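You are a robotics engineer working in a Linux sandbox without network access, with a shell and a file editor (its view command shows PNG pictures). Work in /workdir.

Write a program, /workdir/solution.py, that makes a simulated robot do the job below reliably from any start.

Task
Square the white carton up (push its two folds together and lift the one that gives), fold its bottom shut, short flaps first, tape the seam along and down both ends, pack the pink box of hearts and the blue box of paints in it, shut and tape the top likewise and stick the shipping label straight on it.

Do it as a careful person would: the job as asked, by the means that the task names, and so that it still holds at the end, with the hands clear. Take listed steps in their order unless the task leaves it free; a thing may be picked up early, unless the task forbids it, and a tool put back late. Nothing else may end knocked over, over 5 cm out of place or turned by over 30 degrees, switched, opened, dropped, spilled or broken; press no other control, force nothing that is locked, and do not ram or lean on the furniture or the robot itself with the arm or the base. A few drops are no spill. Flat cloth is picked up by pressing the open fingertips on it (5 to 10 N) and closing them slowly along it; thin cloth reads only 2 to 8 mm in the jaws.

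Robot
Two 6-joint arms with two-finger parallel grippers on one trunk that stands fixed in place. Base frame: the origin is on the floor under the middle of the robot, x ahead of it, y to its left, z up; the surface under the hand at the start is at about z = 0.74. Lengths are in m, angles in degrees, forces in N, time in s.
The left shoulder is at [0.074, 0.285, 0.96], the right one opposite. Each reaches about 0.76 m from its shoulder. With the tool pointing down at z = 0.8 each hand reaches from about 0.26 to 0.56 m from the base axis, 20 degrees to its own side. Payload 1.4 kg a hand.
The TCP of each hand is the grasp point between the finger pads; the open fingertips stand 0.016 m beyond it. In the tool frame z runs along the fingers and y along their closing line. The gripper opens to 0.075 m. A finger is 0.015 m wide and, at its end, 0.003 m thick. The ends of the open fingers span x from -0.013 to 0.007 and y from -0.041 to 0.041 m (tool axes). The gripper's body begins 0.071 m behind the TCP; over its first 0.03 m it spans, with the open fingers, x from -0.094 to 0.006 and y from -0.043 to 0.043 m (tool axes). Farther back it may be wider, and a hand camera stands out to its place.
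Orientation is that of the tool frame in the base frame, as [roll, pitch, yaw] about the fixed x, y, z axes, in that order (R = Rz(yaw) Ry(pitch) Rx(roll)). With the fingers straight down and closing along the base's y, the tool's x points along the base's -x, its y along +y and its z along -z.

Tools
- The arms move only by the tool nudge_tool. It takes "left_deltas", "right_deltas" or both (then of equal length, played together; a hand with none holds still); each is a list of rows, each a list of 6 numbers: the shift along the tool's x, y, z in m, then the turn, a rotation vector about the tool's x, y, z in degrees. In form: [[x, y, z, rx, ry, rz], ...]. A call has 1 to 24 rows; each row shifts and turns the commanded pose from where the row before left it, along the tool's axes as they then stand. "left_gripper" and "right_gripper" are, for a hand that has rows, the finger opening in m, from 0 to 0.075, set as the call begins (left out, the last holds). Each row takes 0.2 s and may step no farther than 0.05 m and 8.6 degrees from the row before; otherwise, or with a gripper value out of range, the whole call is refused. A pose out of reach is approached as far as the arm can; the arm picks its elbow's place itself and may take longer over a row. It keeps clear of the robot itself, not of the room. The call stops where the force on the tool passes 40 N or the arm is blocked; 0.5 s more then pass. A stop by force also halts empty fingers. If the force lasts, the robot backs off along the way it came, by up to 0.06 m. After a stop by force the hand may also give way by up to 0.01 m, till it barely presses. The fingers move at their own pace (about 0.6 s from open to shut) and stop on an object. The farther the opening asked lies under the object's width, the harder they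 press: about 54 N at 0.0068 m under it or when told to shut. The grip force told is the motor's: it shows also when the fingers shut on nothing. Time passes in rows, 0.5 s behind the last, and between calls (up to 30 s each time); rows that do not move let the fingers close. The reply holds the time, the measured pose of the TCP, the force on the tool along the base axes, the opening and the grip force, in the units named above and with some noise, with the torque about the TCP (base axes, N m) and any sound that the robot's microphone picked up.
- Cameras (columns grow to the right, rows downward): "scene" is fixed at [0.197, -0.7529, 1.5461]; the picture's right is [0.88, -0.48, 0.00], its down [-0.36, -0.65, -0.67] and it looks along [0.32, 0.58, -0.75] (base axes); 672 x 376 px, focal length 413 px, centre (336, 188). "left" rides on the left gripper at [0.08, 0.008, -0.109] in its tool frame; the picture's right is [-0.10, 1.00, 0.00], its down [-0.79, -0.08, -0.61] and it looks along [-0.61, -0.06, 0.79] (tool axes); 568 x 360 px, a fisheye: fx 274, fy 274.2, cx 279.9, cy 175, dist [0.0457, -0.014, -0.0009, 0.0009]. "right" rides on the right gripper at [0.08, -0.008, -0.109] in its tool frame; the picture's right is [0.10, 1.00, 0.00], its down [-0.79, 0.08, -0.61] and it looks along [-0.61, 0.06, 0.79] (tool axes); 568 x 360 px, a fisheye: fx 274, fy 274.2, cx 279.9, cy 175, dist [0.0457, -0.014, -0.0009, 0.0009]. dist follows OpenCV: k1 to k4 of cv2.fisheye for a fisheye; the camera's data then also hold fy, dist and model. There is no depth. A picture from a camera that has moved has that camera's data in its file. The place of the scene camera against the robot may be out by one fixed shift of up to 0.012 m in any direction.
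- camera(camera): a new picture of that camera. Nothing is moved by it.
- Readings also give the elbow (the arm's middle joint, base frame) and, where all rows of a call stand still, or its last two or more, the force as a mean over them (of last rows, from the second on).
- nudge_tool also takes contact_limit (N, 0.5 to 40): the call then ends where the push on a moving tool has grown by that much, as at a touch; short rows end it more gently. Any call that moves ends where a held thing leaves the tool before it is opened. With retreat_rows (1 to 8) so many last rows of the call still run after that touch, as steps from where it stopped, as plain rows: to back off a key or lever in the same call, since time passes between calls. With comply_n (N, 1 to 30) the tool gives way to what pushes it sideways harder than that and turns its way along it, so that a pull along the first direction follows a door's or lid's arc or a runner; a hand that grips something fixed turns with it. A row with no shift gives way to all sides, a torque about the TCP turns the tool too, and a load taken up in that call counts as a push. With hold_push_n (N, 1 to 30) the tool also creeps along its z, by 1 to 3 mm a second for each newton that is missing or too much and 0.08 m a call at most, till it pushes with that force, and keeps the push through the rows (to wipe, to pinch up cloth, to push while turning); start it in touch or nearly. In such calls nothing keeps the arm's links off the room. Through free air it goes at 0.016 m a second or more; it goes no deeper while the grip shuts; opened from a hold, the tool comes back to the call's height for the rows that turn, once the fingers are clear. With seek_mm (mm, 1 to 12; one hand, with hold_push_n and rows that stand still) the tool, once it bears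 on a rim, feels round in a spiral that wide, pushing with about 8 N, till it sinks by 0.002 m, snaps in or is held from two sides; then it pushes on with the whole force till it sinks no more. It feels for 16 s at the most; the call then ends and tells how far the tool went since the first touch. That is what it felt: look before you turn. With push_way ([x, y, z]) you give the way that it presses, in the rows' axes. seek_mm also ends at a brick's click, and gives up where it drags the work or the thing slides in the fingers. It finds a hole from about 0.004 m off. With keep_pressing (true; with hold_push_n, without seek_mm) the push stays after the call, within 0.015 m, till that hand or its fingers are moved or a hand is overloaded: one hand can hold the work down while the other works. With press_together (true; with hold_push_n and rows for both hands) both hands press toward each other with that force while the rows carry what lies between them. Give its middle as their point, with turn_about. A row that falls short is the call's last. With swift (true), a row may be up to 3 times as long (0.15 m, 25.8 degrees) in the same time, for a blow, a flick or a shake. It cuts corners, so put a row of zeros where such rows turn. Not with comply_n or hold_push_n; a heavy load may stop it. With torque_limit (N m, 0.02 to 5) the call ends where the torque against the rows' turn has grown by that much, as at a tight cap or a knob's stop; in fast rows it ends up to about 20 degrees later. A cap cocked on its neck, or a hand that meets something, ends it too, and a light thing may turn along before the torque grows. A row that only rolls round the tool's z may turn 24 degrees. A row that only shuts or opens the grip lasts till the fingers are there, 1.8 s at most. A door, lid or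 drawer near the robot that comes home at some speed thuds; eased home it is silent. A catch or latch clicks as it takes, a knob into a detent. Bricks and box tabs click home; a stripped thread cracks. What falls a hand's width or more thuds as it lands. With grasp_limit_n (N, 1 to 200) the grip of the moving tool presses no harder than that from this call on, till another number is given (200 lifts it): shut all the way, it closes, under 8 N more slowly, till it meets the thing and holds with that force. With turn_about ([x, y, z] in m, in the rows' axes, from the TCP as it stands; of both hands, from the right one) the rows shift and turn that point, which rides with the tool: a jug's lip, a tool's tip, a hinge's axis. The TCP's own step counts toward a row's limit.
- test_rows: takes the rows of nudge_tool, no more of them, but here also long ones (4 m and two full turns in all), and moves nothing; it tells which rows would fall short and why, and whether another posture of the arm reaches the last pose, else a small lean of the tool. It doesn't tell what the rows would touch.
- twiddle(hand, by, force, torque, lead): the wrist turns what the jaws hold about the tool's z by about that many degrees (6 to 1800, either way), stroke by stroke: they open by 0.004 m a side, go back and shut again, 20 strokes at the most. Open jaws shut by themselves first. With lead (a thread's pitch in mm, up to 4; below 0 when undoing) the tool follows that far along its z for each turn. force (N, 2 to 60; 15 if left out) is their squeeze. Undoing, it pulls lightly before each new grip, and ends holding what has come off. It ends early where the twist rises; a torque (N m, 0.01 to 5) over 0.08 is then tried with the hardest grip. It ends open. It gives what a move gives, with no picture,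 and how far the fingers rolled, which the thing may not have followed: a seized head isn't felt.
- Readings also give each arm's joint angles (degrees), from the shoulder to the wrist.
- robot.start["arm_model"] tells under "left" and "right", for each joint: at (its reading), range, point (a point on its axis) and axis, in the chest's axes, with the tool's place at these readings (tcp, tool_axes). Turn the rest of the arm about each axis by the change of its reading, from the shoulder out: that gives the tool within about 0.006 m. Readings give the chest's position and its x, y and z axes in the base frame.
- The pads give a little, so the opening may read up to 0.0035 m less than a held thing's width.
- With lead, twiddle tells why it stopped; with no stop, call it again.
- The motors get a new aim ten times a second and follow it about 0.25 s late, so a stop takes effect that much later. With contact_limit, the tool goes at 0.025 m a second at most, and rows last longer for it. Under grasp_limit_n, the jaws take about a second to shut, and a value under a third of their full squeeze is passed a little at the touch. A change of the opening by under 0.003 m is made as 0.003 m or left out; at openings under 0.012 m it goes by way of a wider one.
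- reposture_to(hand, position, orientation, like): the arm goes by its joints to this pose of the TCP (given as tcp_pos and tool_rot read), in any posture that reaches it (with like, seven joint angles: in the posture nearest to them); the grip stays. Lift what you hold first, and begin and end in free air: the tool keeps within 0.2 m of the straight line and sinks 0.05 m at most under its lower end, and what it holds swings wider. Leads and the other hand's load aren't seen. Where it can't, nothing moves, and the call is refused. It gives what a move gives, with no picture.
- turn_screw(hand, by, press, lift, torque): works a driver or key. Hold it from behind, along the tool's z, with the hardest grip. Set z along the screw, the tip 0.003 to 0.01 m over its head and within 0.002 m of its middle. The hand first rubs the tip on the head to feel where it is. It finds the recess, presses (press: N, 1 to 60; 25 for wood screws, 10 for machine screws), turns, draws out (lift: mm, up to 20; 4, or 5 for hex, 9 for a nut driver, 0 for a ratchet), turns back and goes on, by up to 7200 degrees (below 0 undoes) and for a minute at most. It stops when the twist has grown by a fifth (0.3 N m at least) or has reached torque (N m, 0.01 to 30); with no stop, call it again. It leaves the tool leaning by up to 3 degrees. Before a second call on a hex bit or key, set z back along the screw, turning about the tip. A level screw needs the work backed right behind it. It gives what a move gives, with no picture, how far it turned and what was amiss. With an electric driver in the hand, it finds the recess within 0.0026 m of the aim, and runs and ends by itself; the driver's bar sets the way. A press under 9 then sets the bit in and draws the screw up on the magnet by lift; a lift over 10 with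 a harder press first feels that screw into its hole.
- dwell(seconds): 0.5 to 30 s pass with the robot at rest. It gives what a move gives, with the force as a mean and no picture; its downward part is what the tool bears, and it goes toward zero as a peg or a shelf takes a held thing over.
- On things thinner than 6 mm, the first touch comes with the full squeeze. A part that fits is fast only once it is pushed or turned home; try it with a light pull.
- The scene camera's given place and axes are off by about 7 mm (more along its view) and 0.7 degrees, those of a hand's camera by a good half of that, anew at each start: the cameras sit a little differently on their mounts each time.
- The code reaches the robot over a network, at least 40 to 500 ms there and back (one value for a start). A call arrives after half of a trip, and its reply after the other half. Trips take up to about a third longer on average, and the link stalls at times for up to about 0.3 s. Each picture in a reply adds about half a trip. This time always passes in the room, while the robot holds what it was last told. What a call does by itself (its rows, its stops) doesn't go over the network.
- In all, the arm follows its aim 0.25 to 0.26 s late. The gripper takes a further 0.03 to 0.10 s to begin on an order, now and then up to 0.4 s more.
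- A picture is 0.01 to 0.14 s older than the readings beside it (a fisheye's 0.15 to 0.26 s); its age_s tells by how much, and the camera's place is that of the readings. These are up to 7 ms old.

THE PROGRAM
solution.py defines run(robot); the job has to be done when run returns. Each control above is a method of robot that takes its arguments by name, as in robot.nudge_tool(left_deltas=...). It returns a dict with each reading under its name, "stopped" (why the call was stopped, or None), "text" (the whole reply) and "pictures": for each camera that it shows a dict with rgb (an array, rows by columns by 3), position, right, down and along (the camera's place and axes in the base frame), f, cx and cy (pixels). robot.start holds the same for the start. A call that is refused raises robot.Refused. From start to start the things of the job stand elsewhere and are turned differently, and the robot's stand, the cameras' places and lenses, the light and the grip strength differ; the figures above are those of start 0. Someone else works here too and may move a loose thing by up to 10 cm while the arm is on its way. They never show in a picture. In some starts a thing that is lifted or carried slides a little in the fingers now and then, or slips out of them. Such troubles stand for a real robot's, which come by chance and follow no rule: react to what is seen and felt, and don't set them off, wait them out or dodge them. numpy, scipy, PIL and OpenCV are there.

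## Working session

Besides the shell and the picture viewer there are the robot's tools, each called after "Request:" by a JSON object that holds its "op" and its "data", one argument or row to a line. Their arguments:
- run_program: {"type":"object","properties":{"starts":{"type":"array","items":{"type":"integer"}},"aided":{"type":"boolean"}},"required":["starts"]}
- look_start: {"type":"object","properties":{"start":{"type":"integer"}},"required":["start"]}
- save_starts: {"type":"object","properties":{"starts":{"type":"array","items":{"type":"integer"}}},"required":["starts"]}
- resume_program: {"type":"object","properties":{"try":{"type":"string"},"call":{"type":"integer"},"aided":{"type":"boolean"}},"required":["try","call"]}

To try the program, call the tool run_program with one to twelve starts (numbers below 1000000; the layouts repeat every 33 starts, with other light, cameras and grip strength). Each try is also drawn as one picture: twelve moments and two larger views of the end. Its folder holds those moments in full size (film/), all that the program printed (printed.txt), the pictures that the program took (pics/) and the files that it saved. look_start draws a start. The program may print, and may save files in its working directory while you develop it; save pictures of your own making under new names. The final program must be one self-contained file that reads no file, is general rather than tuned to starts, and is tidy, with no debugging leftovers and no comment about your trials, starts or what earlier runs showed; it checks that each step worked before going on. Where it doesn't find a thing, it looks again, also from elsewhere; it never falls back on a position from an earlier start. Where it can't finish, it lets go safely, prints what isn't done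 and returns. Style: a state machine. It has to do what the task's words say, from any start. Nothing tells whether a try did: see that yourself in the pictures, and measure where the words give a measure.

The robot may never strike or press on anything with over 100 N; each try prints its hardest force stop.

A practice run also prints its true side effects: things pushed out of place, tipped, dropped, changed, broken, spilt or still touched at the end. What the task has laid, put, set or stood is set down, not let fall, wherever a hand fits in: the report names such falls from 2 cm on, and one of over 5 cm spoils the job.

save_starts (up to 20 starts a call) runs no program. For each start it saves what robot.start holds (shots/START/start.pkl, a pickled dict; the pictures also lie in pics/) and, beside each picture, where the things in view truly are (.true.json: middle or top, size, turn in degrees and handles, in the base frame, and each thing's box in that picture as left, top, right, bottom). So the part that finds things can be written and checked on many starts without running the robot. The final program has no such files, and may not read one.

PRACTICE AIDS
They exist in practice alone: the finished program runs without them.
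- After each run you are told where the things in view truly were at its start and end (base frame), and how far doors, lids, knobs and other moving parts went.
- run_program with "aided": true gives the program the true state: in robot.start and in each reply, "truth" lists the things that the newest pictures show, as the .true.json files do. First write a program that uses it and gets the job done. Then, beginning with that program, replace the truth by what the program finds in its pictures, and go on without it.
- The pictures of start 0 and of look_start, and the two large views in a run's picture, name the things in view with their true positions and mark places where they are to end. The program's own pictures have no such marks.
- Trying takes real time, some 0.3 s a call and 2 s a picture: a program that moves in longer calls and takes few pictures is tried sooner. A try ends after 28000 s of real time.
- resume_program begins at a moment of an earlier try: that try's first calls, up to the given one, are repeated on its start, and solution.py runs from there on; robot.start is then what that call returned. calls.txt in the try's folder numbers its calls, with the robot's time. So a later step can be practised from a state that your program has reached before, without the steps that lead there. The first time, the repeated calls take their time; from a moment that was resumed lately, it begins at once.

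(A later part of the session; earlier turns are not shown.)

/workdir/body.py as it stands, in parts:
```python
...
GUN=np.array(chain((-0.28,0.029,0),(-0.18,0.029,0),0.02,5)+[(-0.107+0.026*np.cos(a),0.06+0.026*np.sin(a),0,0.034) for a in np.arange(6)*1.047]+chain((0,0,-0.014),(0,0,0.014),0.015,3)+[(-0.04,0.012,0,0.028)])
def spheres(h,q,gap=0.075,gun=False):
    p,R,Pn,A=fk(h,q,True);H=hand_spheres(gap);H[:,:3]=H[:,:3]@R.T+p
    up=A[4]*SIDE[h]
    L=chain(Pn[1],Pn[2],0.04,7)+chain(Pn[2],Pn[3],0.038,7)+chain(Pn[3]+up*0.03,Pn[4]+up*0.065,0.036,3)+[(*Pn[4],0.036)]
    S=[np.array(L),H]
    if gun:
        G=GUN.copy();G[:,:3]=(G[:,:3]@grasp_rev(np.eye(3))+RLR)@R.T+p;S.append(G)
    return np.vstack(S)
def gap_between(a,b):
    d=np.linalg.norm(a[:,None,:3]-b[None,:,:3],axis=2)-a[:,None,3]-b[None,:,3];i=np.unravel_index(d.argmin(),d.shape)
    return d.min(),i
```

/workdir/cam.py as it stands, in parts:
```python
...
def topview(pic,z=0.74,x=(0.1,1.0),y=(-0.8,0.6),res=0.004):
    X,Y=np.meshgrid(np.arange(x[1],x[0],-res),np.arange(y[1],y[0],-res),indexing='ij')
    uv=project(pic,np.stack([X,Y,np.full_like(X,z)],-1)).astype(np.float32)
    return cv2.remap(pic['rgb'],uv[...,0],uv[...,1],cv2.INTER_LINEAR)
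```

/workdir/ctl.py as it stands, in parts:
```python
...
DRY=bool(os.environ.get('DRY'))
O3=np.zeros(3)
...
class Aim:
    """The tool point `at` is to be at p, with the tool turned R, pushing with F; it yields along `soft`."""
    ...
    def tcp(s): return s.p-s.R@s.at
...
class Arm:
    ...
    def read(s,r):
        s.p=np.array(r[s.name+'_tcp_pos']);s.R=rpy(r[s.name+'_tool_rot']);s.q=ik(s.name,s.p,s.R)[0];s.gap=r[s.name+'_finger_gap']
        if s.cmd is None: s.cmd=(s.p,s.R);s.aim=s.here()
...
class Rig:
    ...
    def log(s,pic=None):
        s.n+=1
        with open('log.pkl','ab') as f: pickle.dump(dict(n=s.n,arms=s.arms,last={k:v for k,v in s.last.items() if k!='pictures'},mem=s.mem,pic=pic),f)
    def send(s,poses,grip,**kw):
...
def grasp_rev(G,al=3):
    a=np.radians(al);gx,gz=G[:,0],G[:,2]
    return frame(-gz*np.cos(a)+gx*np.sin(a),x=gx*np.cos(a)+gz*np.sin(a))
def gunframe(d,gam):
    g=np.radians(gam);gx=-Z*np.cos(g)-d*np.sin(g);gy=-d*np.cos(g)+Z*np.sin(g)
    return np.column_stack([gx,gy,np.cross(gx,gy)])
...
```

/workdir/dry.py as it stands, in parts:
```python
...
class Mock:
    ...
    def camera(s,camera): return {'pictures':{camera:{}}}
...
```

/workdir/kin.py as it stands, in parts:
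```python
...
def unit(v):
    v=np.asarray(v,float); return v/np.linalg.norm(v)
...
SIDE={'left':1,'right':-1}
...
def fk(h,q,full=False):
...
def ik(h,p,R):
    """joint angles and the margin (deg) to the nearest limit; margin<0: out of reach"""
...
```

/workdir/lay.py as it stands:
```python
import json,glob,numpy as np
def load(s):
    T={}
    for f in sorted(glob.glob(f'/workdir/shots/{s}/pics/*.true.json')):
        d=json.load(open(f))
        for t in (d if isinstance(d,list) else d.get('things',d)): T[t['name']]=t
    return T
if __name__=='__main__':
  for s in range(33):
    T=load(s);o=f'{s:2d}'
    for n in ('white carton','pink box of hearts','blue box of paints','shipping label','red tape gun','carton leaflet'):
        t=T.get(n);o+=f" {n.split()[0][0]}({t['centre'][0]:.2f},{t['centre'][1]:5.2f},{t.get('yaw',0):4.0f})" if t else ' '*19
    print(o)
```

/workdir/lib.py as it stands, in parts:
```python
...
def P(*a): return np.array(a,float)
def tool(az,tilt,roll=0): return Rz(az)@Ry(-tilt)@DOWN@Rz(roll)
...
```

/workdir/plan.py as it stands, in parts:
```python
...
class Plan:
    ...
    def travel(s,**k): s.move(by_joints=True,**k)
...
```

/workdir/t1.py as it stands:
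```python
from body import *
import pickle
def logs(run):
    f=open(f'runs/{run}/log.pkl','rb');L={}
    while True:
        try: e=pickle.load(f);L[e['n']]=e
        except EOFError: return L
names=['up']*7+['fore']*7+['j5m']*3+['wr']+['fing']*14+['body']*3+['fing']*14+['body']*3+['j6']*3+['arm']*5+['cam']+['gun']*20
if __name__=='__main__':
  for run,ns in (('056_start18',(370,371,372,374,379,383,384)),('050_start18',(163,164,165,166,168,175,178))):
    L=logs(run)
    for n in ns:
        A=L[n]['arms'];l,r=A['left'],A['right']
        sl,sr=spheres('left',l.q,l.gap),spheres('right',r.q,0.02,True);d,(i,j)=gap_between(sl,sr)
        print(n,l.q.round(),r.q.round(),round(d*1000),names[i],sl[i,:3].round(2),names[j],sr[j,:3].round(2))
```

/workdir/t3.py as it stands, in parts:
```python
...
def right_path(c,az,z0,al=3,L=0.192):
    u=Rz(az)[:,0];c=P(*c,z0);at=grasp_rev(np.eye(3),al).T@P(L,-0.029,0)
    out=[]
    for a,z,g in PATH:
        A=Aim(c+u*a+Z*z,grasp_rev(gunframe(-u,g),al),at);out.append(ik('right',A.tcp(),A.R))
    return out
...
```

```bash
cd /workdir && cat > t4.py <<'E'
from t3 import *
from t1 import names
import itertools
def search(cx,cy,az,ks):
    u=Rz(az)[:,0];v=np.cross(Z,u);best=[]
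    RS={z0:np.vstack([spheres('right',q,0.022,True) for k,(q,m) in enumerate(right_path((cx,cy),az,z0)) if k in ks]) for z0 in (0.844,0.914)}
    mr=min(m for z0 in (0.844,0.914) for q,m in right_path((cx,cy),az,z0))
    n=len(RS[0.844])//len(ks)
    for a,vv,haz,tilt,roll in itertools.product((0.0,0.05),(0,0.05),range(-110,-19,15),(30,45,60,72),(-90,-45,0,45,90)):
        d=9;mm=99
        for z0 in (0.914,0.844):
            A=Aim(P(cx,cy,z0)+u*a+v*vv,tool(haz,tilt,roll));q,m=ik('left',A.tcp(),A.R);mm=min(m,mm)
            if mm<8: break
            S=spheres('left',q,0.0)
            low=(S[18+2:,2]-S[18+2:,3]).min()-z0
            if low<-0.008 or S[-1,2]-0.02<z0+0.005: mm=-1;break
            dd,i=gap_between(S,RS[z0])
            if dd<d: d=dd;w=(names[i[0]],names[i[1]%n],ks[i[1]//n])
        if mm>=8: best.append((round(d*1e3),round(mm),a,vv,haz,tilt,roll,w))
    best.sort(key=lambda a:-a[0]);return mr,best[:2]
for cx,cy,az in ((0.46,-0.1,-75),(0.50,-0.1,-75),(0.50,-0.06,-65),(0.48,-0.14,-85),(0.46,-0.06,-65)):
    print(cx,cy,az)
    for ks in (list(range(2,12)),[8,9,10,11]): print('   ',*search(cx,cy,az,ks))
E
time python3 t4.py
```

```text
0.46 -0.1 -75
    27.7989202647571 [(-40, 24, 0.0, 0, -80, 45, -45, ('fore', 'body', 6)), (-43, 28, 0.0, 0.05, -80, 45, 45, ('fore', 'fing', 6))]
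    27.7989202647571 [(-23, 39, 0.0, 0, -65, 45, -45, ('j6', 'gun', 8)), (-23, 34, 0.0, 0.05, -50, 45, -45, ('up', 'j5m', 9))]
0.5 -0.1 -75
    30.415823767721847 [(-44, 28, 0.0, 0.05, -50, 45, -90, ('fore', 'gun', 6)), (-44, 18, 0.0, 0.05, -50, 45, -45, ('fore', 'body', 6))]
    30.415823767721847 [(-36, 23, 0.0, 0, -65, 45, -45, ('fore', 'j5m', 11)), (-36, 28, 0.0, 0.05, -50, 45, -90, ('fore', 'body', 11))]
0.5 -0.06 -65
    28.0421840139935 [(-25, 24, 0.0, 0.05, -65, 45, -90, ('fore', 'gun', 6)), (-31, 40, 0.0, 0.05, -50, 45, -90, ('fore', 'gun', 6))]
    28.0421840139935 [(-13, 40, 0.0, 0.05, -50, 45, -90, ('fore', 'gun', 8)), (-15, 39, 0.0, 0.05, -50, 45, 45, ('fore', 'body', 11))]
0.48 -0.14 -85
    25.359363983718794 [(-52, 24, 0.05, 0, -50, 45, 90, ('fore', 'j5m', 7)), (-54, 25, 0.0, 0, -80, 45, 45, ('fore', 'j6', 6))]
    25.359363983718794 [(-40, 25, 0.0, 0, -35, 45, 45, ('fore', 'j5m', 11)), (-41, 17, 0.0, 0, -20, 45, 0, ('fore', 'j5m', 11))]
0.46 -0.06 -65
    26.06266817080472 [(-26, 42, 0.0, 0.05, -65, 45, -90, ('fore', 'gun', 6)), (-31, 44, 0.0, 0.05, -50, 45, -90, ('fore', 'gun', 6))]
    26.06266817080472 [(-9, 42, 0.0, 0.05, -65, 45, -90, ('up', 'j5m', 9)), (-11, 55, 0.0, 0.05, -50, 45, 45, ('j6', 'gun', 8))]
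real	0m5.387s
user	0m4.886s
sys	0m0.637s
```

```bash
cd /workdir && cat > t4.py <<'E'
from body import *
from steps import *
from t1 import names
from scipy.optimize import differential_evolution as de
import sys
PATH=((0.135,-0.05,-15),(0.115,0.018,-15),(0.0,.015,5),(-0.06,.015,38),(-0.086,.015,None),(-0.115,0,None),(-0.115,-0.058,None),(-0.118,-0.058,42))
def score(x,z0,why=False):
    cx,cy,az,al,g1,a,vv,haz,tilt,roll=x
    u=Rz(az)[:,0];v=np.cross(Z,u);c=P(cx,cy,z0);at=grasp_rev(np.eye(3),al).T@P(0.19,-0.029,0);T={}
    A=Aim(c+u*a+v*vv,tool(haz,tilt,roll));ql,m=ik('left',A.tcp(),A.R);T['lm']=m*5
    if m<-5: return -T['lm']+100
    SL=spheres('left',ql,0.0);T['low']=((SL[[i for i,n in enumerate(names[:len(SL)]) if n!='fing' and i>17]][:,2:]@[1,-1]).min()-z0)*1e3+25
    T['tip']=((SL[18:32,2]-SL[18:32,3]).min()-z0+0.008)*1e4+50
    for k,(a,z,g) in enumerate(PATH):
        G=gunframe(-u,g1 if g is None else g);p=c+u*a+Z*z;A=Aim(p,grasp_rev(G,al),at);q,m=ik('right',A.tcp(),A.R);T['rm',k]=m*5
        if m<-5: return -m*5+100
        if k>=4:
            S=spheres('right',q,0.022);Gs=GUN.copy();Gs[:,:3]=Gs[:,:3]@G.T+p;S=np.vstack([S,Gs])
            if g is None: d,i=gap_between(SL,S);T[k,names[i[0]],names[i[1]]]=d*1e3
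            S=S[7:];T['body',k]=(np.hypot(np.maximum(S[:,0]-0.15,0),np.maximum(S[:,2]-0.85,0))-S[:,3]).min()*1e3+15
            T['sh',k]=(np.linalg.norm(S[:,:3]-[0.07,0.3,0.93],axis=1)-S[:,3]-0.055).min()*1e3
    if why: return sorted((round(v),str(k)) for k,v in T.items())[:6]
    return -min(T.values())
if __name__=='__main__':
  z0=float(sys.argv[1])
  for xmin in (0.38,0.44):
    r=de(score,[(xmin,0.56),(-0.25,0.05),(-105,-30),(-10,30),(68,82),(-0.05,0.085),(-0.055,0.055),(-130,20),(10,75),(-120,120)],args=(z0,),popsize=10,maxiter=120,tol=1e-3,seed=1,polish=False)
    print(z0,r.x.round(3),score(r.x,z0,True),flush=True)
E
(timeout 500 python3 t4.py 0.844 > a1.txt &  timeout 500 python3 t4.py 0.914 > a2.txt; wait; cat a1.txt a2.txt)
```

```text
0.844 [  0.554  -0.049 -73.251  -5.999  81.862   0.014  -0.055 -13.608  32.782 -24.407] [(73, "('body', 6)"), (73, "(4, 'up', 'j5m')"), (73, 'low'), (73, 'tip'), (75, "('rm', 6)"), (78, "(5, 'up', 'j5m')")]
0.844 [  0.545  -0.051 -74.332  -6.596  80.852   0.019  -0.055 -18.172  32.869 -24.163] [(73, "('body', 6)"), (73, "('rm', 0)"), (73, "(4, 'fore', 'fore')"), (73, 'low'), (73, 'tip'), (78, "(5, 'up', 'j5m')")]
0.914 [   0.392   -0.096  -31.524   22.086   68.055    0.051    0.052  -47.634   20.756 -100.499] [(85, "('body', 6)"), (86, "('rm', 1)"), (86, "(4, 'body', 'gun')"), (86, 'low'), (89, 'lm'), (92, "(5, 'up', 'gun')")]
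0.914 [  0.444  -0.09  -30.027  13.211  69.309   0.009   0.054 -77.03   34.64  -30.123] [(70, "(4, 'fing', 'gun')"), (71, 'lm'), (71, 'low'), (71, 'tip'), (74, "('rm', 1)"), (74, "('rm', 6)")]
```

```bash
cd /workdir && cat > t5.py <<'E'
import pickle,cv2,numpy as np
from cam import *
ims=[]
for s in range(33):
    pic=pickle.load(open(f'shots/{s}/start.pkl','rb'))['pictures']['scene']
    t=topview(pic,x=(0.05,0.85),y=(-0.8,0.55),res=0.006)[...,::-1].copy()
    for x in (0.2,0.3,0.4): cv2.line(t,(0,int((0.85-x)/0.006)),(12,int((0.85-x)/0.006)),(0,0,255),1);cv2.line(t,(110,int((0.85-x)/0.006)),(120,int((0.85-x)/0.006)),(0,0,255),1)
    cv2.putText(t,str(s),(3,12),0,0.45,(0,255,255),1);ims.append(t)
ims+= [ims[0]*0]*2
cv2.imwrite('v/m.png',np.vstack([np.hstack(ims[i:i+7]) for i in range(0,35,7)]))
E
python3 t5.py
```

```text
(no output)
```

View /workdir/v/m.png

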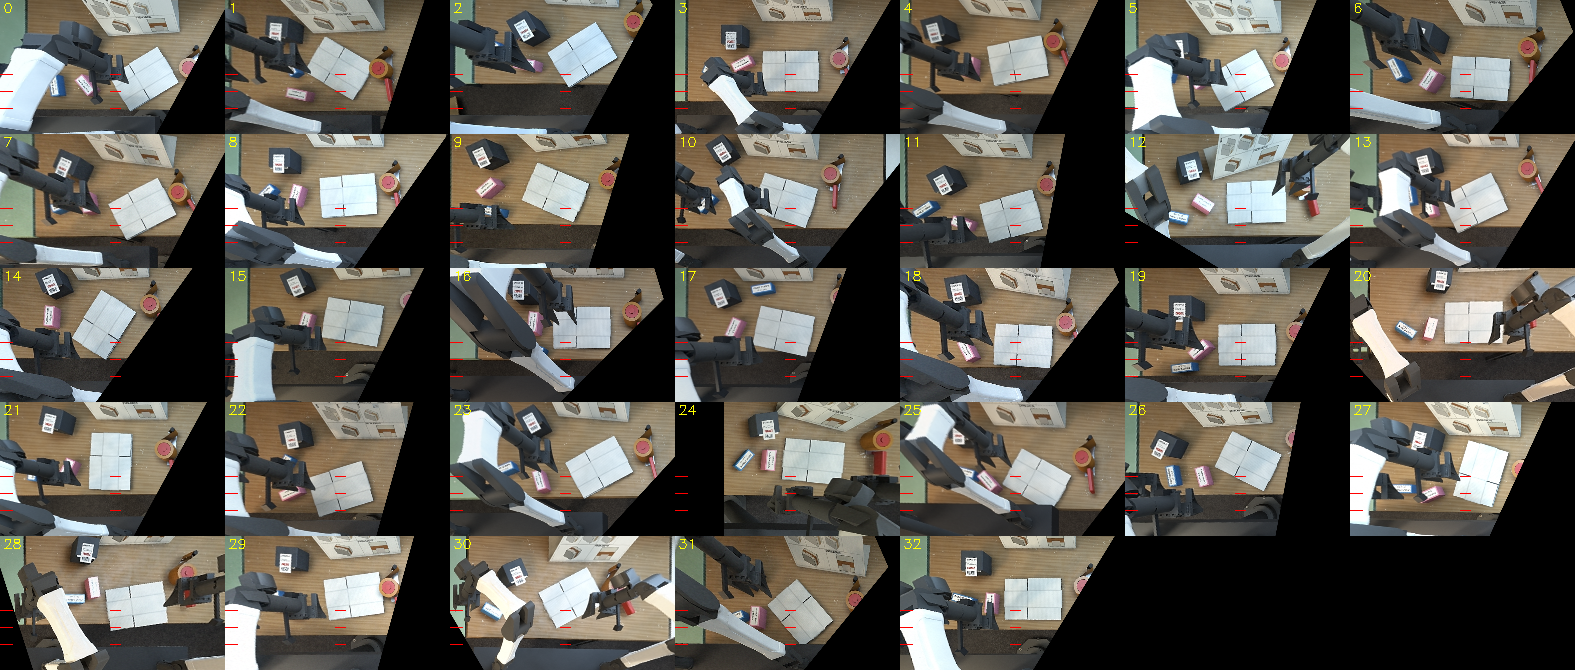

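```bash
cd /workdir
python3 - <<'E'
import sys;sys.path.insert(0,'/workdir')
from lay import load
import numpy as np,pickle
for s in range(33):
    T=load(s);f=T.get('label feeder');l=T.get('carton leaflet');g=T.get('red tape gun');c=pickle.load(open(f'shots/{s}/start.pkl','rb'))['pictures']['scene']['position']
    print(s,f and (f['centre'][:2],round(f['yaw'])),g and (g['centre'][:2],round(g['yaw'])),l and (l['centre'],l['size'],l['yaw'],l['tilt']),np.round(c,2))
print(f,g)
E
```

```text
0 ([0.583, 0.013], -111) ([0.397, -0.605], 9) ([0.742, -0.31, 0.873], [0.42, 0.193, 0.265], -87.0, 0) [ 0.2  -0.75  1.55]
1 ([0.653, 0.114], -95) ([0.396, -0.439], 9) None [ 0.09 -1.03  1.64]
2 ([0.635, 0.014], -60) None None [ 0.19 -0.76  1.39]
3 None None None [ 0.15 -0.65  1.96]
4 None ([0.554, -0.425], 20) None [ 0.1  -0.87  1.63]
5 ([0.547, 0.175], -85) ([0.426, -0.415], 19) ([0.728, -0.168, 0.873], [0.42, 0.193, 0.265], -89.0, 0) [ 0.25 -0.59  1.58]
6 None None None [-0.   -0.82  1.4 ]
7 None ([0.453, -0.576], 31) None [ 0.   -1.02  1.64]
8 ([0.67, 0.17], -90) None None [ 0.06 -0.83  1.74]
9 ([0.685, 0.258], -65) None None [ 0.26 -0.97  1.64]
10 None ([0.56, -0.421], -3) None [-0.12 -0.78  2.15]
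11 ([0.571, 0.241], -62) None None [ 0.32 -0.59  1.45]
12 None ([0.494, -0.486], 14) ([0.727, -0.141, 0.873], [0.42, 0.193, 0.265], -74.0, 0) [-0.07  0.36  1.65]
13 ([0.659, 0.056], -75) None None [ 0.05 -0.84  1.84]
14 None None None [ 0.2  -0.57  1.52]
15 None None None [ 0.34 -0.67  1.64]
16 None ([0.508, -0.556], 10) None [-0.  -0.6  1.5]
17 ([0.675, 0.223], -67) None None [ 0.35 -0.54  1.52]
18 None ([0.455, -0.464], 21) None [ 0.11 -0.63  1.49]
19 ([0.57, 0.12], -90) None None [ 0.21 -0.71  1.5 ]
20 None None None [0.06 0.41 1.7 ]
21 None None None [ 0.14 -0.92  1.75]
22 ([0.635, 0.089], -78) None None [ 0.23 -0.72  1.59]
23 None None None [-0.16 -0.85  1.75]
24 ([0.697, 0.069], -82) None None [0.49 0.51 1.47]
25 ([0.596, 0.115], -90) ([0.429, -0.574], 7) None [-0.36 -1.11  1.91]
26 ([0.589, 0.251], -117) None None [ 0.37 -0.61  1.56]
27 ([0.615, 0.048], -103) ([0.407, -0.492], -13) ([0.748, -0.257, 0.873], [0.42, 0.193, 0.265], -91.0, 0) [ 0.25 -0.71  1.53]
28 None ([0.536, -0.519], 8) None [0.2  0.55 1.66]
29 ([0.685, 0.102], -94) ([0.489, -0.467], 12) None [ 0.35 -0.71  1.58]
30 None ([0.524, -0.46], 28) None [-0.06  0.77  1.95]
31 None None None [-0.04 -0.74  1.49]
32 ([0.67, 0.07], -90) None None [ 0.26 -0.61  1.62]
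{'name': 'label feeder', 'centre': [0.67, 0.07, 0.777], 'size': [0.12, 0.118, 0.075], 'yaw': -90.0, 'tilt': 0, 'foot_top_z': [0.74, 0.815], 'box': [304, 107, 365, 169]} None
```

View /workdir/start0/pics/000_scene.png

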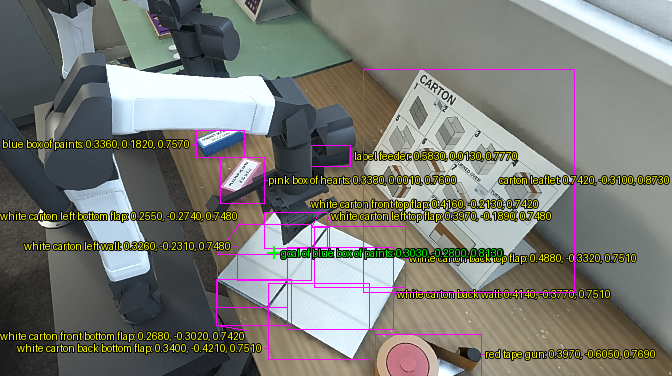

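```bash
cd /workdir && cat > t6.py <<'E'
from t4 import *
z0=float(sys.argv[1])
for xr,azr in (((0.38,0.42),(-50,0)),((0.46,0.49),(-50,0)),((0.38,0.44),(-100,-55))):
    r=de(score,[xr,(-0.25,0.1),azr,(-10,30),(68,82),(-0.05,0.085),(-0.055,0.055),(-130,20),(10,75),(-120,120)],args=(z0,),popsize=10,maxiter=110,tol=1e-3,seed=2,polish=False)
    print(z0,r.x.round(3),score(r.x,z0,True),flush=True)
E
(timeout 550 python3 t6.py 0.844 > a1.txt &  timeout 550 python3 t6.py 0.914 > a2.txt; wait; cat a1.txt a2.txt)
```

```text
0.844 [   0.414   -0.101  -37.712   30.      68.      -0.019    0.013 -115.17    42.095   10.19 ] [(23, "('body', 6)"), (29, "(4, 'body', 'gun')"), (45, 'low'), (59, "(5, 'body', 'gun')"), (70, 'tip'), (74, "(6, 'body', 'gun')")]
0.844 [  0.487  -0.128 -45.022  20.326  68.152  -0.006   0.054 -79.86   44.409 -33.024] [(46, "('body', 6)"), (46, "(6, 'cam', 'gun')"), (48, "(5, 'up', 'gun')"), (48, 'low'), (51, "(4, 'up', 'gun')"), (59, 'lm')]
0.844 [  0.44   -0.1   -88.588   1.256  77.779   0.015  -0.045 -44.456  24.466 -37.425] [(62, "('body', 6)"), (62, "(4, 'fore', 'fore')"), (63, "('rm', 0)"), (64, "('rm', 6)"), (65, "(6, 'cam', 'fore')"), (68, "(5, 'up', 'j5m')")]
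0.914 [  0.393  -0.067 -28.519  20.149  68.072   0.056   0.052 -83.94   29.82   34.15 ] [(84, "('body', 6)"), (84, "(4, 'fore', 'gun')"), (84, 'low'), (87, "(5, 'up', 'gun')"), (87, 'tip'), (89, "('rm', 1)")]
0.914 [  0.46   -0.062 -28.724  10.317  68.276   0.009   0.054 -74.554  35.41  -34.531] [(69, "('rm', 1)"), (69, "('rm', 6)"), (70, "(4, 'cam', 'gun')"), (70, 'tip'), (71, "(5, 'up', 'gun')"), (71, 'low')]
0.914 [  0.439  -0.067 -89.075  -9.765  81.929   0.024  -0.026 -18.802  36.024 -33.155] [(66, "(4, 'up', 'j5m')"), (67, "('rm', 6)"), (67, "(6, 'cam', 'up')"), (68, "('rm', 0)"), (69, "(5, 'up', 'j5m')"), (69, 'low')]
```

```bash
cd /workdir && ls runs/056_start18/pics | head -8; grep -h ">>" runs/0[45]*/printed.txt | sed 's/[0-9.]\+/N/g' | sort | uniq -c | sort -rn | head -30; python3 -c "
import json,glob
f=sorted(glob.glob('shots/0/pics/*left.true.json'))[0];print(open(f).read()[:1500])
import pickle
print(pickle.load(open('shots/0/start.pkl','rb')).keys())"
```

```text
301_scene.json
301_scene.png
302_scene.json
302_scene.png
304_left.json
304_left.png
305_scene.json
305_scene.png
     46    >> ['heard: rip']
      8    >> ['right hand out of reach, approached as far as the arm can: row N (row N: the arm would meet the other arm; short by N m and N degrees)']
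      6    >> ['heard: snap']
      2    >> ['stopped in row N (right hand): the held thing left the tool; the commanded pose is now the measured one']
      2    >> ['left hand out of reach, approached as far as the arm can: row N (row N: the arm would meet the other arm; short by N m and N degrees)']
      2    >> ['left hand out of reach, approached as far as the arm can: row N (row N: the arm would meet the other arm; short by N m and N degrees)', 'the left forearm leant on something, up to N N']
      2    >> ["right hand out of reach, approached as far as the arm can: row N (row N: the arm would meet the robot's body; short by N m and N degrees)"]
      1    >> ['the right forearm leant on something, up to N N']
      1    >> ['the right forearm leant on something, up to N N', 'heard: snap']
      1    >> ['the left forearm leant on something, up to N N']
      1    >> ['stopped in row N (left hand): the arm was blocked (hand on something outside); the commanded pose is now the measured one']
      1    >> ['right hand out of reach, approached as far as the arm can: row N (row N: the arm would meet the other arm; short by N m and N degrees)', 'the right forearm leant on something, up to N N', 'heard: rip']
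      1    >> ['right hand out of reach, approached as far as the arm can: row N (row N: the arm would meet the other arm; short by N m and N degrees)', 'heard: rip']
      1    >> ['right hand out of reach, approached as far as the arm can: row N (row N: joint N at its end (N is at the shoulder); short by N m and N degrees)', 'the right forearm leant on something, up to N N']
      1    >> ['heard: rip, snap, rip']
{"time_s": 0.0, "things": [{"name": "white carton", "centre": [0.342, -0.257, 0.742], "size": [0.2, 0.101, 0.004], "yaw": -59.0, "tilt": 0, "foot_top_z": [0.74, 0.743], "box": [106, 47, 171, 111]}, {"name": "pink box of hearts", "centre": [0.338, 0.001, 0.76], "size": [0.055, 0.115, 0.04], "yaw": -50.0, "tilt": 0, "foot_top_z": [0.74, 0.78], "box": [215, 52, 312, 148]}, {"name": "white carton inside", "top": [0.303, -0.28, 0.813], "size": [0.188, 0.128], "yaw": -59.0}, {"name": "blue box of paints", "centre": [0.336, 0.182, 0.757], "size": [0.048, 0.12, 0.035], "yaw": -81.0, "tilt": 0, "foot_top_z": [0.74, 0.775], "box": [375, 41, 430, 141]}, {"name": "shipping label", "centre": [0.553, 0.025, 0.815], "size": [0.06, 0.1, 0.0], "yaw": -111.0, "tilt": 0, "foot_top_z": [0.814, 0.816], "box": [269, 213, 322, 256]}, {"name": "white carton front bottom flap", "centre": [0.268, -0.302, 0.742], "handles": [[0.228, -0.288, 0.742]], "moves": "turns", "axis": [-0.52, 0.86, 0.0], "pivot": [0.298, -0.283, 0.742], "now": 0.0, "shut_open": [90.0, 0.0], "box": [38, 12, 121, 121]}, {"name": "white carton left bottom flap", "centre": [0.255, -0.274, 0.748], "handles": [[0.244, -0.307, 0.749]], "moves": "turns", "axis": [0.52, -0.86, 0.03], "pivot": [0.286, -0.255, 0.748], "now": 0.0, "shut_open": [90.0, 0.0], "box": [38, 15, 122, 122]}, {"name": "white carton left wall", "centre":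 [0.326, -0.231, 0.748], "moves": "turns", "axis": [-0.86, -0.52, 0.0], "pivot": [0.362, -0.291, 0.749], "now": 2.0
dict_keys(['stopped', 'text', 'time_s', 'left_tcp_pos', 'left_tool_rot', 'left_contact_force', 'left_ft_torque', 'left_finger_gap', 'left_gripper_force', 'left_joint angles', 'left_elbow', 'right_tcp_pos', 'right_tool_rot', 'right_contact_force', 'right_ft_torque', 'right_finger_gap', 'right_gripper_force', 'right_joint angles', 'right_elbow', 'chest position', 'chest axes', 'pictures', 'arm_model'])
```

```bash
cd /workdir && cat > mkposes.py <<'E'
from body import *
import pickle
rng=np.random.default_rng(0)
def ok(h,q):
    S=spheres(h,q)[7:]
    return (S[:,2]-S[:,3]).min()>0.87 and (S[:,0]+S[:,3]).max()<0.60 and (S[:,0]-S[:,3]).min()>0.12 and (S[:,1]*SIDE[h]).min()>-0.2
out={}
for h in SIDE:
    Q=[]
    while len(Q)<30:
        q=rng.uniform([-10,-15,40,-70,20,-100],[75,70,150,78,160,100]);p,R=fk(h,q)
        if ik(h,p,R)[1]<8 or np.abs(ik(h,p,R)[0]-q).max()>1 or not ok(h,q): continue
        c=p+R@[0.08,0,-0.109];d=R@[-0.61,0,0.79];t=P(0.45,0.0 if h=='left' else -0.1,0.74)-c
        if d@unit(t)<np.cos(np.radians(22)) or not 0.22<np.linalg.norm(t)<0.48: continue
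        Q.append(q)
    cur=np.array([20,10,90,70,90,0.]);L=[]
    while Q:
        Q.sort(key=lambda q:np.abs(q-cur).max())
        for i,q in enumerate(Q):
            if all(ok(h,cur+(q-cur)*t) and ik(h,*fk(h,cur+(q-cur)*t))[1]>4 for t in np.linspace(0,1,10)): break
        else: break
        cur=Q.pop(i);L.append(cur)
    out[h]=np.array(L);print(h,len(L),out[h].min(0).round(),out[h].max(0).round())
pickle.dump(out,open('poses.pkl','wb'))
E
python3 mkposes.py
cat > solution.py <<'E'
import sys; sys.path.insert(0,'/workdir')
from steps import *
def run(robot):
    b=Rig(robot);Q=pickle.load(open('/workdir/poses.pkl','rb'));data=[]
    J=lambda h,q: Aim(*fk(h,np.array(q,float)),O3)
    park=[-35,0,85,70,90,0];home=[20,10,90,70,90,0]
    def shot(h):
        r=robot.camera(camera=h)
        data.append(dict(h=h,pic=r['pictures'][h],truth=r.get('truth'),last={k:v for k,v in b.last.items() if k not in ('pictures','truth')},sense=None if h=='scene' else b.arms[h].sense.copy()))
    b.travel(left=J('left',park),right=J('right',park));shot('scene')
    for h in SIDE:
        b.travel(**{h:J(h,home)})
        for q in Q[h]:
            b.travel(**{h:J(h,q)},still=4);shot(h)
        b.travel(**{h:[J(h,home),J(h,park)]})
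    pickle.dump(data,open('data.pkl','wb'))
    if DRY: return
    import time
    a=b.left;p,R=a.p+P(0.02,0,0),a.R
    r=robot.reposture_to(hand='left',position=list(map(float,p)),orientation=list(map(float,Rot.from_matrix(R).as_euler('xyz',degrees=True))));print(b.last['time_s'],p,a.q,r['text'])
E
python3 dry.py; rm -f data.pkl
```

```text
Traceback (most recent call last):
  File "/workdir/dry.py", line 36, in <module>
    with contextlib.redirect_stdout(out): runpy.run_path('solution.py')['run'](Mock(st))
                                          ~~~~~~~~~~~~~~~~~~~~~~~~~~~~~~~~~~~~^^^^^^^^^^
  File "solution.py", line 4, in run
    b=Rig(robot);Q=pickle.load(open('/workdir/poses.pkl','rb'));data=[]
                               ~~~~^^^^^^^^^^^^^^^^^^^^^^^^^^^
FileNotFoundError: [Errno 2] No such file or directory: '/workdir/poses.pkl'
Traceback (most recent call last):
  File "/workdir/mkposes.py", line 23, in <module>
    out[h]=np.array(L);print(h,len(L),out[h].min(0).round(),out[h].max(0).round())
                                      ~~~~~~~~~~^^^
ValueError: zero-size array to reduction operation minimum which has no identity
```

```bash
cd /workdir && sed -i 's/(S\[:,0\]-S\[:,3\]).min()>0.12/(S[7:,0]-S[7:,3]).min()>0.13/' mkposes.py && python3 mkposes.py && python3 dry.py; rm -f data.pkl
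```

```text
left 29 [ -7. -11.  60.  -9.  22. -91.] [ 70.  49. 144.  76. 154. 100.]
right 30 [ -8. -13.  69.   6.  28. -98.] [ 67.  46. 133.  77. 154.  97.]
dry ok
```

Request:
{"op": "run_program", "data": {
  "starts": [18,8,29],
  "aided": true
}}

```text
start 18: the program ran to its end; ended at 217 s after 127 calls; force stops 0; side effects: none; picture: runs/057_start18/film.png
truly, at the start (base frame, m): white carton middle [0.378, -0.111, 0.742], turned -94.0 degrees; pink box of hearts middle [0.339, 0.121, 0.76], turned 117.0 degrees; white carton inside top [0.334, -0.108, 0.813], turned -94.0 degrees; blue box of paints middle [0.488, 0.243, 0.757], turned -82.0 degrees; shipping label middle [0.629, 0.124, 0.815], turned -79.0 degrees; white carton front bottom flap middle [0.292, -0.105, 0.742], turned to 0.0 degrees (shut 90.0, open 0.0); white carton left bottom flap middle [0.298, -0.076, 0.748], turned to 0.0 degrees (shut 90.0, open 0.0); white carton back bottom flap middle [0.283, -0.245, 0.751], turned to 0.0 degrees (shut 90.0, open 0.0); white carton left wall middle [0.38, -0.081, 0.748], turned to 2.0 degrees (shut 90.0, open 0.0); white carton back wall middle [0.37, -0.25, 0.751], turned to 178.0 degrees (shut 90.0, open 0.0); white carton right bottom flap middle [0.285, -0.275, 0.744], turned to -0.0 degrees (shut 90.0, open 0.0); white carton right wall middle [0.368, -0.281, 0.744], turned to 2.0 degrees (shut 90.0, open 0.0); white carton left top flap middle [0.463, -0.086, 0.748], turned to 0.0 degrees (shut 90.0, open 0.0); white carton front top flap middle [0.465, -0.116, 0.742], turned to 0.0 degrees (shut 90.0, open 0.0); white carton back top flap middle [0.456, -0.256, 0.751], turned to 0.0 degrees (shut 90.0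, open 0.0); red tape gun middle [0.455, -0.464, 0.769], turned 21.0 degrees
truly, at the end (base frame, m): white carton middle [0.378, -0.111, 0.742], turned -94.0 degrees; pink box of hearts middle [0.339, 0.121, 0.76], turned 117.0 degrees; white carton inside top [0.334, -0.108, 0.813], turned -94.0 degrees; blue box of paints middle [0.488, 0.243, 0.757], turned -82.0 degrees; shipping label middle [0.629, 0.124, 0.815], turned -79.0 degrees; red tape gun middle [0.455, -0.464, 0.769], turned 21.0 degrees; white carton right wall middle [0.368, -0.281, 0.744], turned to 2.0 degrees (shut 90.0, open 0.0); white carton right bottom flap middle [0.285, -0.275, 0.744], turned to -0.0 degrees (shut 90.0, open 0.0); white carton back wall middle [0.37, -0.25, 0.751], turned to 178.0 degrees (shut 90.0, open 0.0); white carton back bottom flap middle [0.283, -0.245, 0.751], turned to 0.0 degrees (shut 90.0, open 0.0); white carton right top flap middle [0.45, -0.286, 0.744], turned to -0.0 degrees (shut 90.0, open 0.0); white carton back top flap middle [0.456, -0.256, 0.751], turned to 0.0 degrees (shut 90.0, open 0.0)
truly, parts that move: white carton front bottom flap turns from 90 (shut) to 0 (open) degrees: 0 at the start, 0 to 0 on the way, 0 at the end; white carton left bottom flap turns from 90 (shut) to 0 (open) degrees: 0 at the start, 0 to 0 on the way, 0 at the end; white carton back bottom flap turns from 90 (shut) to 0 (open) degrees: 0 at the start, 0 to 0 on the way, 0 at the end; white carton left wall turns from 90 (shut) to 0 (open) degrees: 2 at the start, 2 to 2 on the way, 2 at the end; white carton back wall turns from 90 (shut) to 0 (open) degrees: 178 at the start, 178 to 178 on the way, 178 at the end; white carton right bottom flap turns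 from 90 (shut) to 0 (open) degrees: -0 at the start, -0 to -0 on the way, -0 at the end; white carton right wall turns from 90 (shut) to 0 (open) degrees: 2 at the start, 2 to 2 on the way, 2 at the end; white carton left top flap turns from 90 (shut) to 0 (open) degrees: 0 at the start, 0 to 0 on the way, 0 at the end
215.6 [0.3398 0.4884 1.0774] [-35.4998  -0.6044  83.895   70.3204  91.0557   0.7168] time_s: 216.6
left_tcp_pos: [0.3351, 0.486, 1.0751]
left_tool_rot: [179.6, 25.9, -144.4]
left_contact_force: [-2.6, -0.9, -2.2]
left_ft_torque: [0.0, 0.08, -0.03]
left_finger_gap: 0.0749
left_gripper_force: 0.1
left_joint angles: [-33.6, 2.2, 0.0, 81.5, 70.5, 91.2, 1.7]
left_elbow: [0.0851, 0.3169, 1.2241]
right_tcp_pos: [0.3237, -0.483, 1.0696]
right_tool_rot: [179.8, 25.4, 144.6]
right_contact_force: [-0.2, -0.1, -1.1]
right_ft_torque: [-0.02, 0.0, 0.01]
right_finger_gap: 0.0749
right_gripper_force: 0.0
right_joint angles: [-34.8, -0.2, 0.0, 85.1, 69.7, 90.1, 0.5]
right_elbow: [0.0762, -0.311, 1.224]
chest position: [-0.0001, 0.0001, 0.96]
chest axes: [[1.0, 0.0, 0.0], [0.0, 1.0, 0.0], [0.0, 0.0, 1.0]]

start 8: the program ran to its end; ended at 232 s after 126 calls; force stops 0; side effects: none; picture: runs/057_start8/film.png
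truly, at the start (base frame, m): white carton middle [0.48, -0.112, 0.742], turned -86.0 degrees; pink box of hearts middle [0.478, 0.11, 0.76], turned -106.0 degrees; white carton inside top [0.436, -0.115, 0.813], turned -86.0 degrees; blue box of paints middle [0.486, 0.293, 0.757], turned -135.0 degrees; shipping label middle [0.637, 0.17, 0.815], turned -90.0 degrees; white carton left bottom flap middle [0.396, -0.088, 0.748], turned to 0.0 degrees (shut 90.0, open 0.0); white carton front bottom flap middle [0.394, -0.118, 0.742], turned to 0.0 degrees (shut 90.0, open 0.0); white carton left wall middle [0.478, -0.081, 0.748], turned to 2.0 degrees (shut 90.0, open 0.0); white carton back bottom flap middle [0.404, -0.257, 0.751], turned to 0.0 degrees (shut 90.0, open 0.0); white carton back wall middle [0.49, -0.251, 0.751], turned to 178.0 degrees (shut 90.0, open 0.0); white carton left top flap middle [0.56, -0.075, 0.748], turned to 0.0 degrees (shut 90.0, open 0.0); white carton right wall middle [0.493, -0.281, 0.744], turned to 2.0 degrees (shut 90.0, open 0.0); white carton front top flap middle [0.566, -0.105, 0.742], turned to 0.0 degrees (shut 90.0, open 0.0); white carton back top flap middle [0.577, -0.245, 0.751], turned to 0.0 degrees (shut 90.0, open 0.0); label feeder middle [0.67, 0.17, 0.777], turned -90.0 degrees
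truly, at the end (base frame, m): white carton middle [0.48, -0.112, 0.742], turned -86.0 degrees; pink box of hearts middle [0.478, 0.11, 0.76], turned -106.0 degrees; white carton inside top [0.436, -0.115, 0.813], turned -86.0 degrees; blue box of paints middle [0.486, 0.293, 0.757], turned -135.0 degrees; shipping label middle [0.637, 0.17, 0.815], turned -90.0 degrees; red tape gun middle [0.508, -0.456, 0.769], turned 10.0 degrees; white carton right bottom flap middle [0.41, -0.287, 0.744], turned to -0.0 degrees (shut 90.0, open 0.0); white carton back bottom flap middle [0.404, -0.257, 0.751], turned to 0.0 degrees (shut 90.0, open 0.0); white carton back wall middle [0.49, -0.251, 0.751], turned to 178.0 degrees (shut 90.0, open 0.0)
truly, parts that move: white carton left bottom flap turns from 90 (shut) to 0 (open) degrees: 0 at the start, 0 to 0 on the way, 0 at the end; white carton front bottom flap turns from 90 (shut) to 0 (open) degrees: 0 at the start, 0 to 0 on the way, 0 at the end; white carton left wall turns from 90 (shut) to 0 (open) degrees: 2 at the start, 2 to 2 on the way, 2 at the end; white carton back bottom flap turns from 90 (shut) to 0 (open) degrees: 0 at the start, 0 to 0 on the way, 0 at the end; white carton back wall turns from 90 (shut) to 0 (open) degrees: 178 at the start, 178 to 178 on the way, 178 at the end; white carton left top flap turns from 90 (shut) to 0 (open) degrees: 0 at the start, 0 to 0 on the way, 0 at the end; white carton right wall turns from 90 (shut) to 0 (open) degrees: 2 at the start, 2 to 2 on the way, 2 at the end; white carton front top flap turns from 90 (shut) to 0 (open) degrees: 0 at the start, 0 to 0 on the way, 0 at the end
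230.7 [0.3402 0.489  1.0777] [-35.6197  -0.6336  83.9084  70.1318  90.8598   0.5189] time_s: 231.9
left_tcp_pos: [0.3353, 0.4863, 1.0744]
left_tool_rot: [179.6, 25.9, -144.6]
left_contact_force: [-2.1, -0.4, -2.8]
left_ft_torque: [0.02, 0.04, 0.03]
left_finger_gap: 0.0751
left_gripper_force: 0.1
left_joint angles: [-33.7, 2.2, 0.0, 81.6, 70.3, 91.1, 1.5]
left_elbow: [0.085, 0.3171, 1.2242]
right_tcp_pos: [0.3231, -0.4841, 1.0686]
right_tool_rot: [179.7, 24.9, 144.5]
right_contact_force: [-0.2, 0.2, -1.0]
right_ft_torque: [0.02, 0.01, 0.01]
right_finger_gap: 0.0751
right_gripper_force: 0.0
right_joint angles: [-35.1, 0.2, 0.0, 84.8, 70.1, 89.9, 0.3]
right_elbow: [0.0769, -0.312, 1.2239]
chest position: [0.0002, -0.0001, 0.9599]
chest axes: [[1.0, 0.0, 0.0], [0.0, 1.0, 0.0], [0.0, 0.0, 1.0]]

start 29: the program ran to its end; ended at 202 s after 127 calls; force stops 0; side effects: none; picture: runs/057_start29/film.png
truly, at the start (base frame, m): white carton middle [0.472, -0.16, 0.742], turned -83.0 degrees; pink box of hearts middle [0.403, 0.091, 0.76], turned -93.0 degrees; white carton inside top [0.428, -0.166, 0.813], turned -83.0 degrees; blue box of paints middle [0.451, 0.206, 0.757], turned -84.0 degrees; shipping label middle [0.652, 0.104, 0.815], turned -94.0 degrees; white carton left bottom flap middle [0.386, -0.141, 0.748], turned to 0.0 degrees (shut 90.0, open 0.0); white carton front bottom flap middle [0.386, -0.171, 0.742], turned to 0.0 degrees (shut 90.0, open 0.0); white carton left wall middle [0.468, -0.13, 0.748], turned to 2.0 degrees (shut 90.0, open 0.0); white carton back bottom flap middle [0.405, -0.31, 0.751], turned to 0.0 degrees (shut 90.0, open 0.0); white carton back wall middle [0.49, -0.299, 0.751], turned to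 178.0 degrees (shut 90.0, open 0.0); white carton left top flap middle [0.55, -0.12, 0.748], turned to 0.0 degrees (shut 90.0, open 0.0); white carton front top flap middle [0.558, -0.149, 0.742], turned to 0.0 degrees (shut 90.0, open 0.0); white carton back top flap middle [0.576, -0.288, 0.751], turned to 0.0 degrees (shut 90.0, open 0.0); red tape gun middle [0.489, -0.467, 0.769], turned 12.0 degrees; label feeder middle [0.685, 0.102, 0.777], turned -94.0 degrees
truly, at the end (base frame, m): white carton middle [0.472, -0.16, 0.742], turned -83.0 degrees; pink box of hearts middle [0.403, 0.091, 0.76], turned -93.0 degrees; white carton inside top [0.428, -0.166, 0.813], turned -83.0 degrees; blue box of paints middle [0.451, 0.206, 0.757], turned -84.0 degrees; shipping label middle [0.652, 0.104, 0.815], turned -94.0 degrees; red tape gun middle [0.489, -0.467, 0.769], turned 12.0 degrees; white carton back bottom flap middle [0.405, -0.31, 0.751], turned to 0.0 degrees (shut 90.0, open 0.0); white carton back wall middle [0.49, -0.299, 0.751], turned to 178.0 degrees (shut 90.0, open 0.0); white carton back top flap middle [0.576, -0.288, 0.751], turned to 0.0 degrees (shut 90.0, open 0.0)
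truly, parts that move: white carton left bottom flap turns from 90 (shut) to 0 (open) degrees: 0 at the start, 0 to 0 on the way, 0 at the end; white carton front bottom flap turns from 90 (shut) to 0 (open) degrees: 0 at the start, 0 to 0 on the way, 0 at the end; white carton left wall turns from 90 (shut) to 0 (open) degrees: 2 at the start, 2 to 2 on the way, 2 at the end; white carton back bottom flap turns from 90 (shut) to 0 (open) degrees: 0 at the start, 0 to 0 on the way, 0 at the end; white carton back wall turns from 90 (shut) to 0 (open) degrees: 178 at the start, 178 to 178 on the way, 178 at the end; white carton left top flap turns from 90 (shut) to 0 (open) degrees: 0 at the start, 0 to 0 on the way, 0 at the end; white carton front top flap turns from 90 (shut) to 0 (open) degrees: 0 at the start, 0 to 0 on the way, 0 at the end; white carton back top flap turns from 90 (shut) to 0 (open) degrees: 0 at the start, 0 to 0 on the way, 0 at the end
201.1 [0.3389 0.4799 1.0745] [-34.5596  -1.4697  85.2748  70.4041  90.7398   1.1168] time_s: 202.1
left_tcp_pos: [0.3349, 0.4781, 1.0715]
left_tool_rot: [-179.9, 25.3, -144.9]
left_contact_force: [-1.9, -1.5, -3.8]
left_ft_torque: [0.01, 0.03, -0.05]
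left_finger_gap: 0.075
left_gripper_force: 0.1
left_joint angles: [-32.8, 1.4, 0.0, 83.0, 70.3, 90.9, 2.1]
left_elbow: [0.0821, 0.314, 1.2241]
right_tcp_pos: [0.3254, -0.4863, 1.0691]
right_tool_rot: [179.9, 25.7, 144.9]
right_contact_force: [-0.4, -0.2, -3.0]
right_ft_torque: [-0.02, 0.02, -0.01]
right_finger_gap: 0.075
right_gripper_force: 0.1
right_joint angles: [-35.1, 0.1, 0.0, 85.0, 69.2, 89.9, -0.1]
right_elbow: [0.0769, -0.312, 1.2239]
chest position: [-0.0001, -0.0002, 0.9599]
chest axes: [[1.0, 0.0, 0.0], [0.0, 1.0, 0.0], [0.0, 0.0, 1.0]]
```

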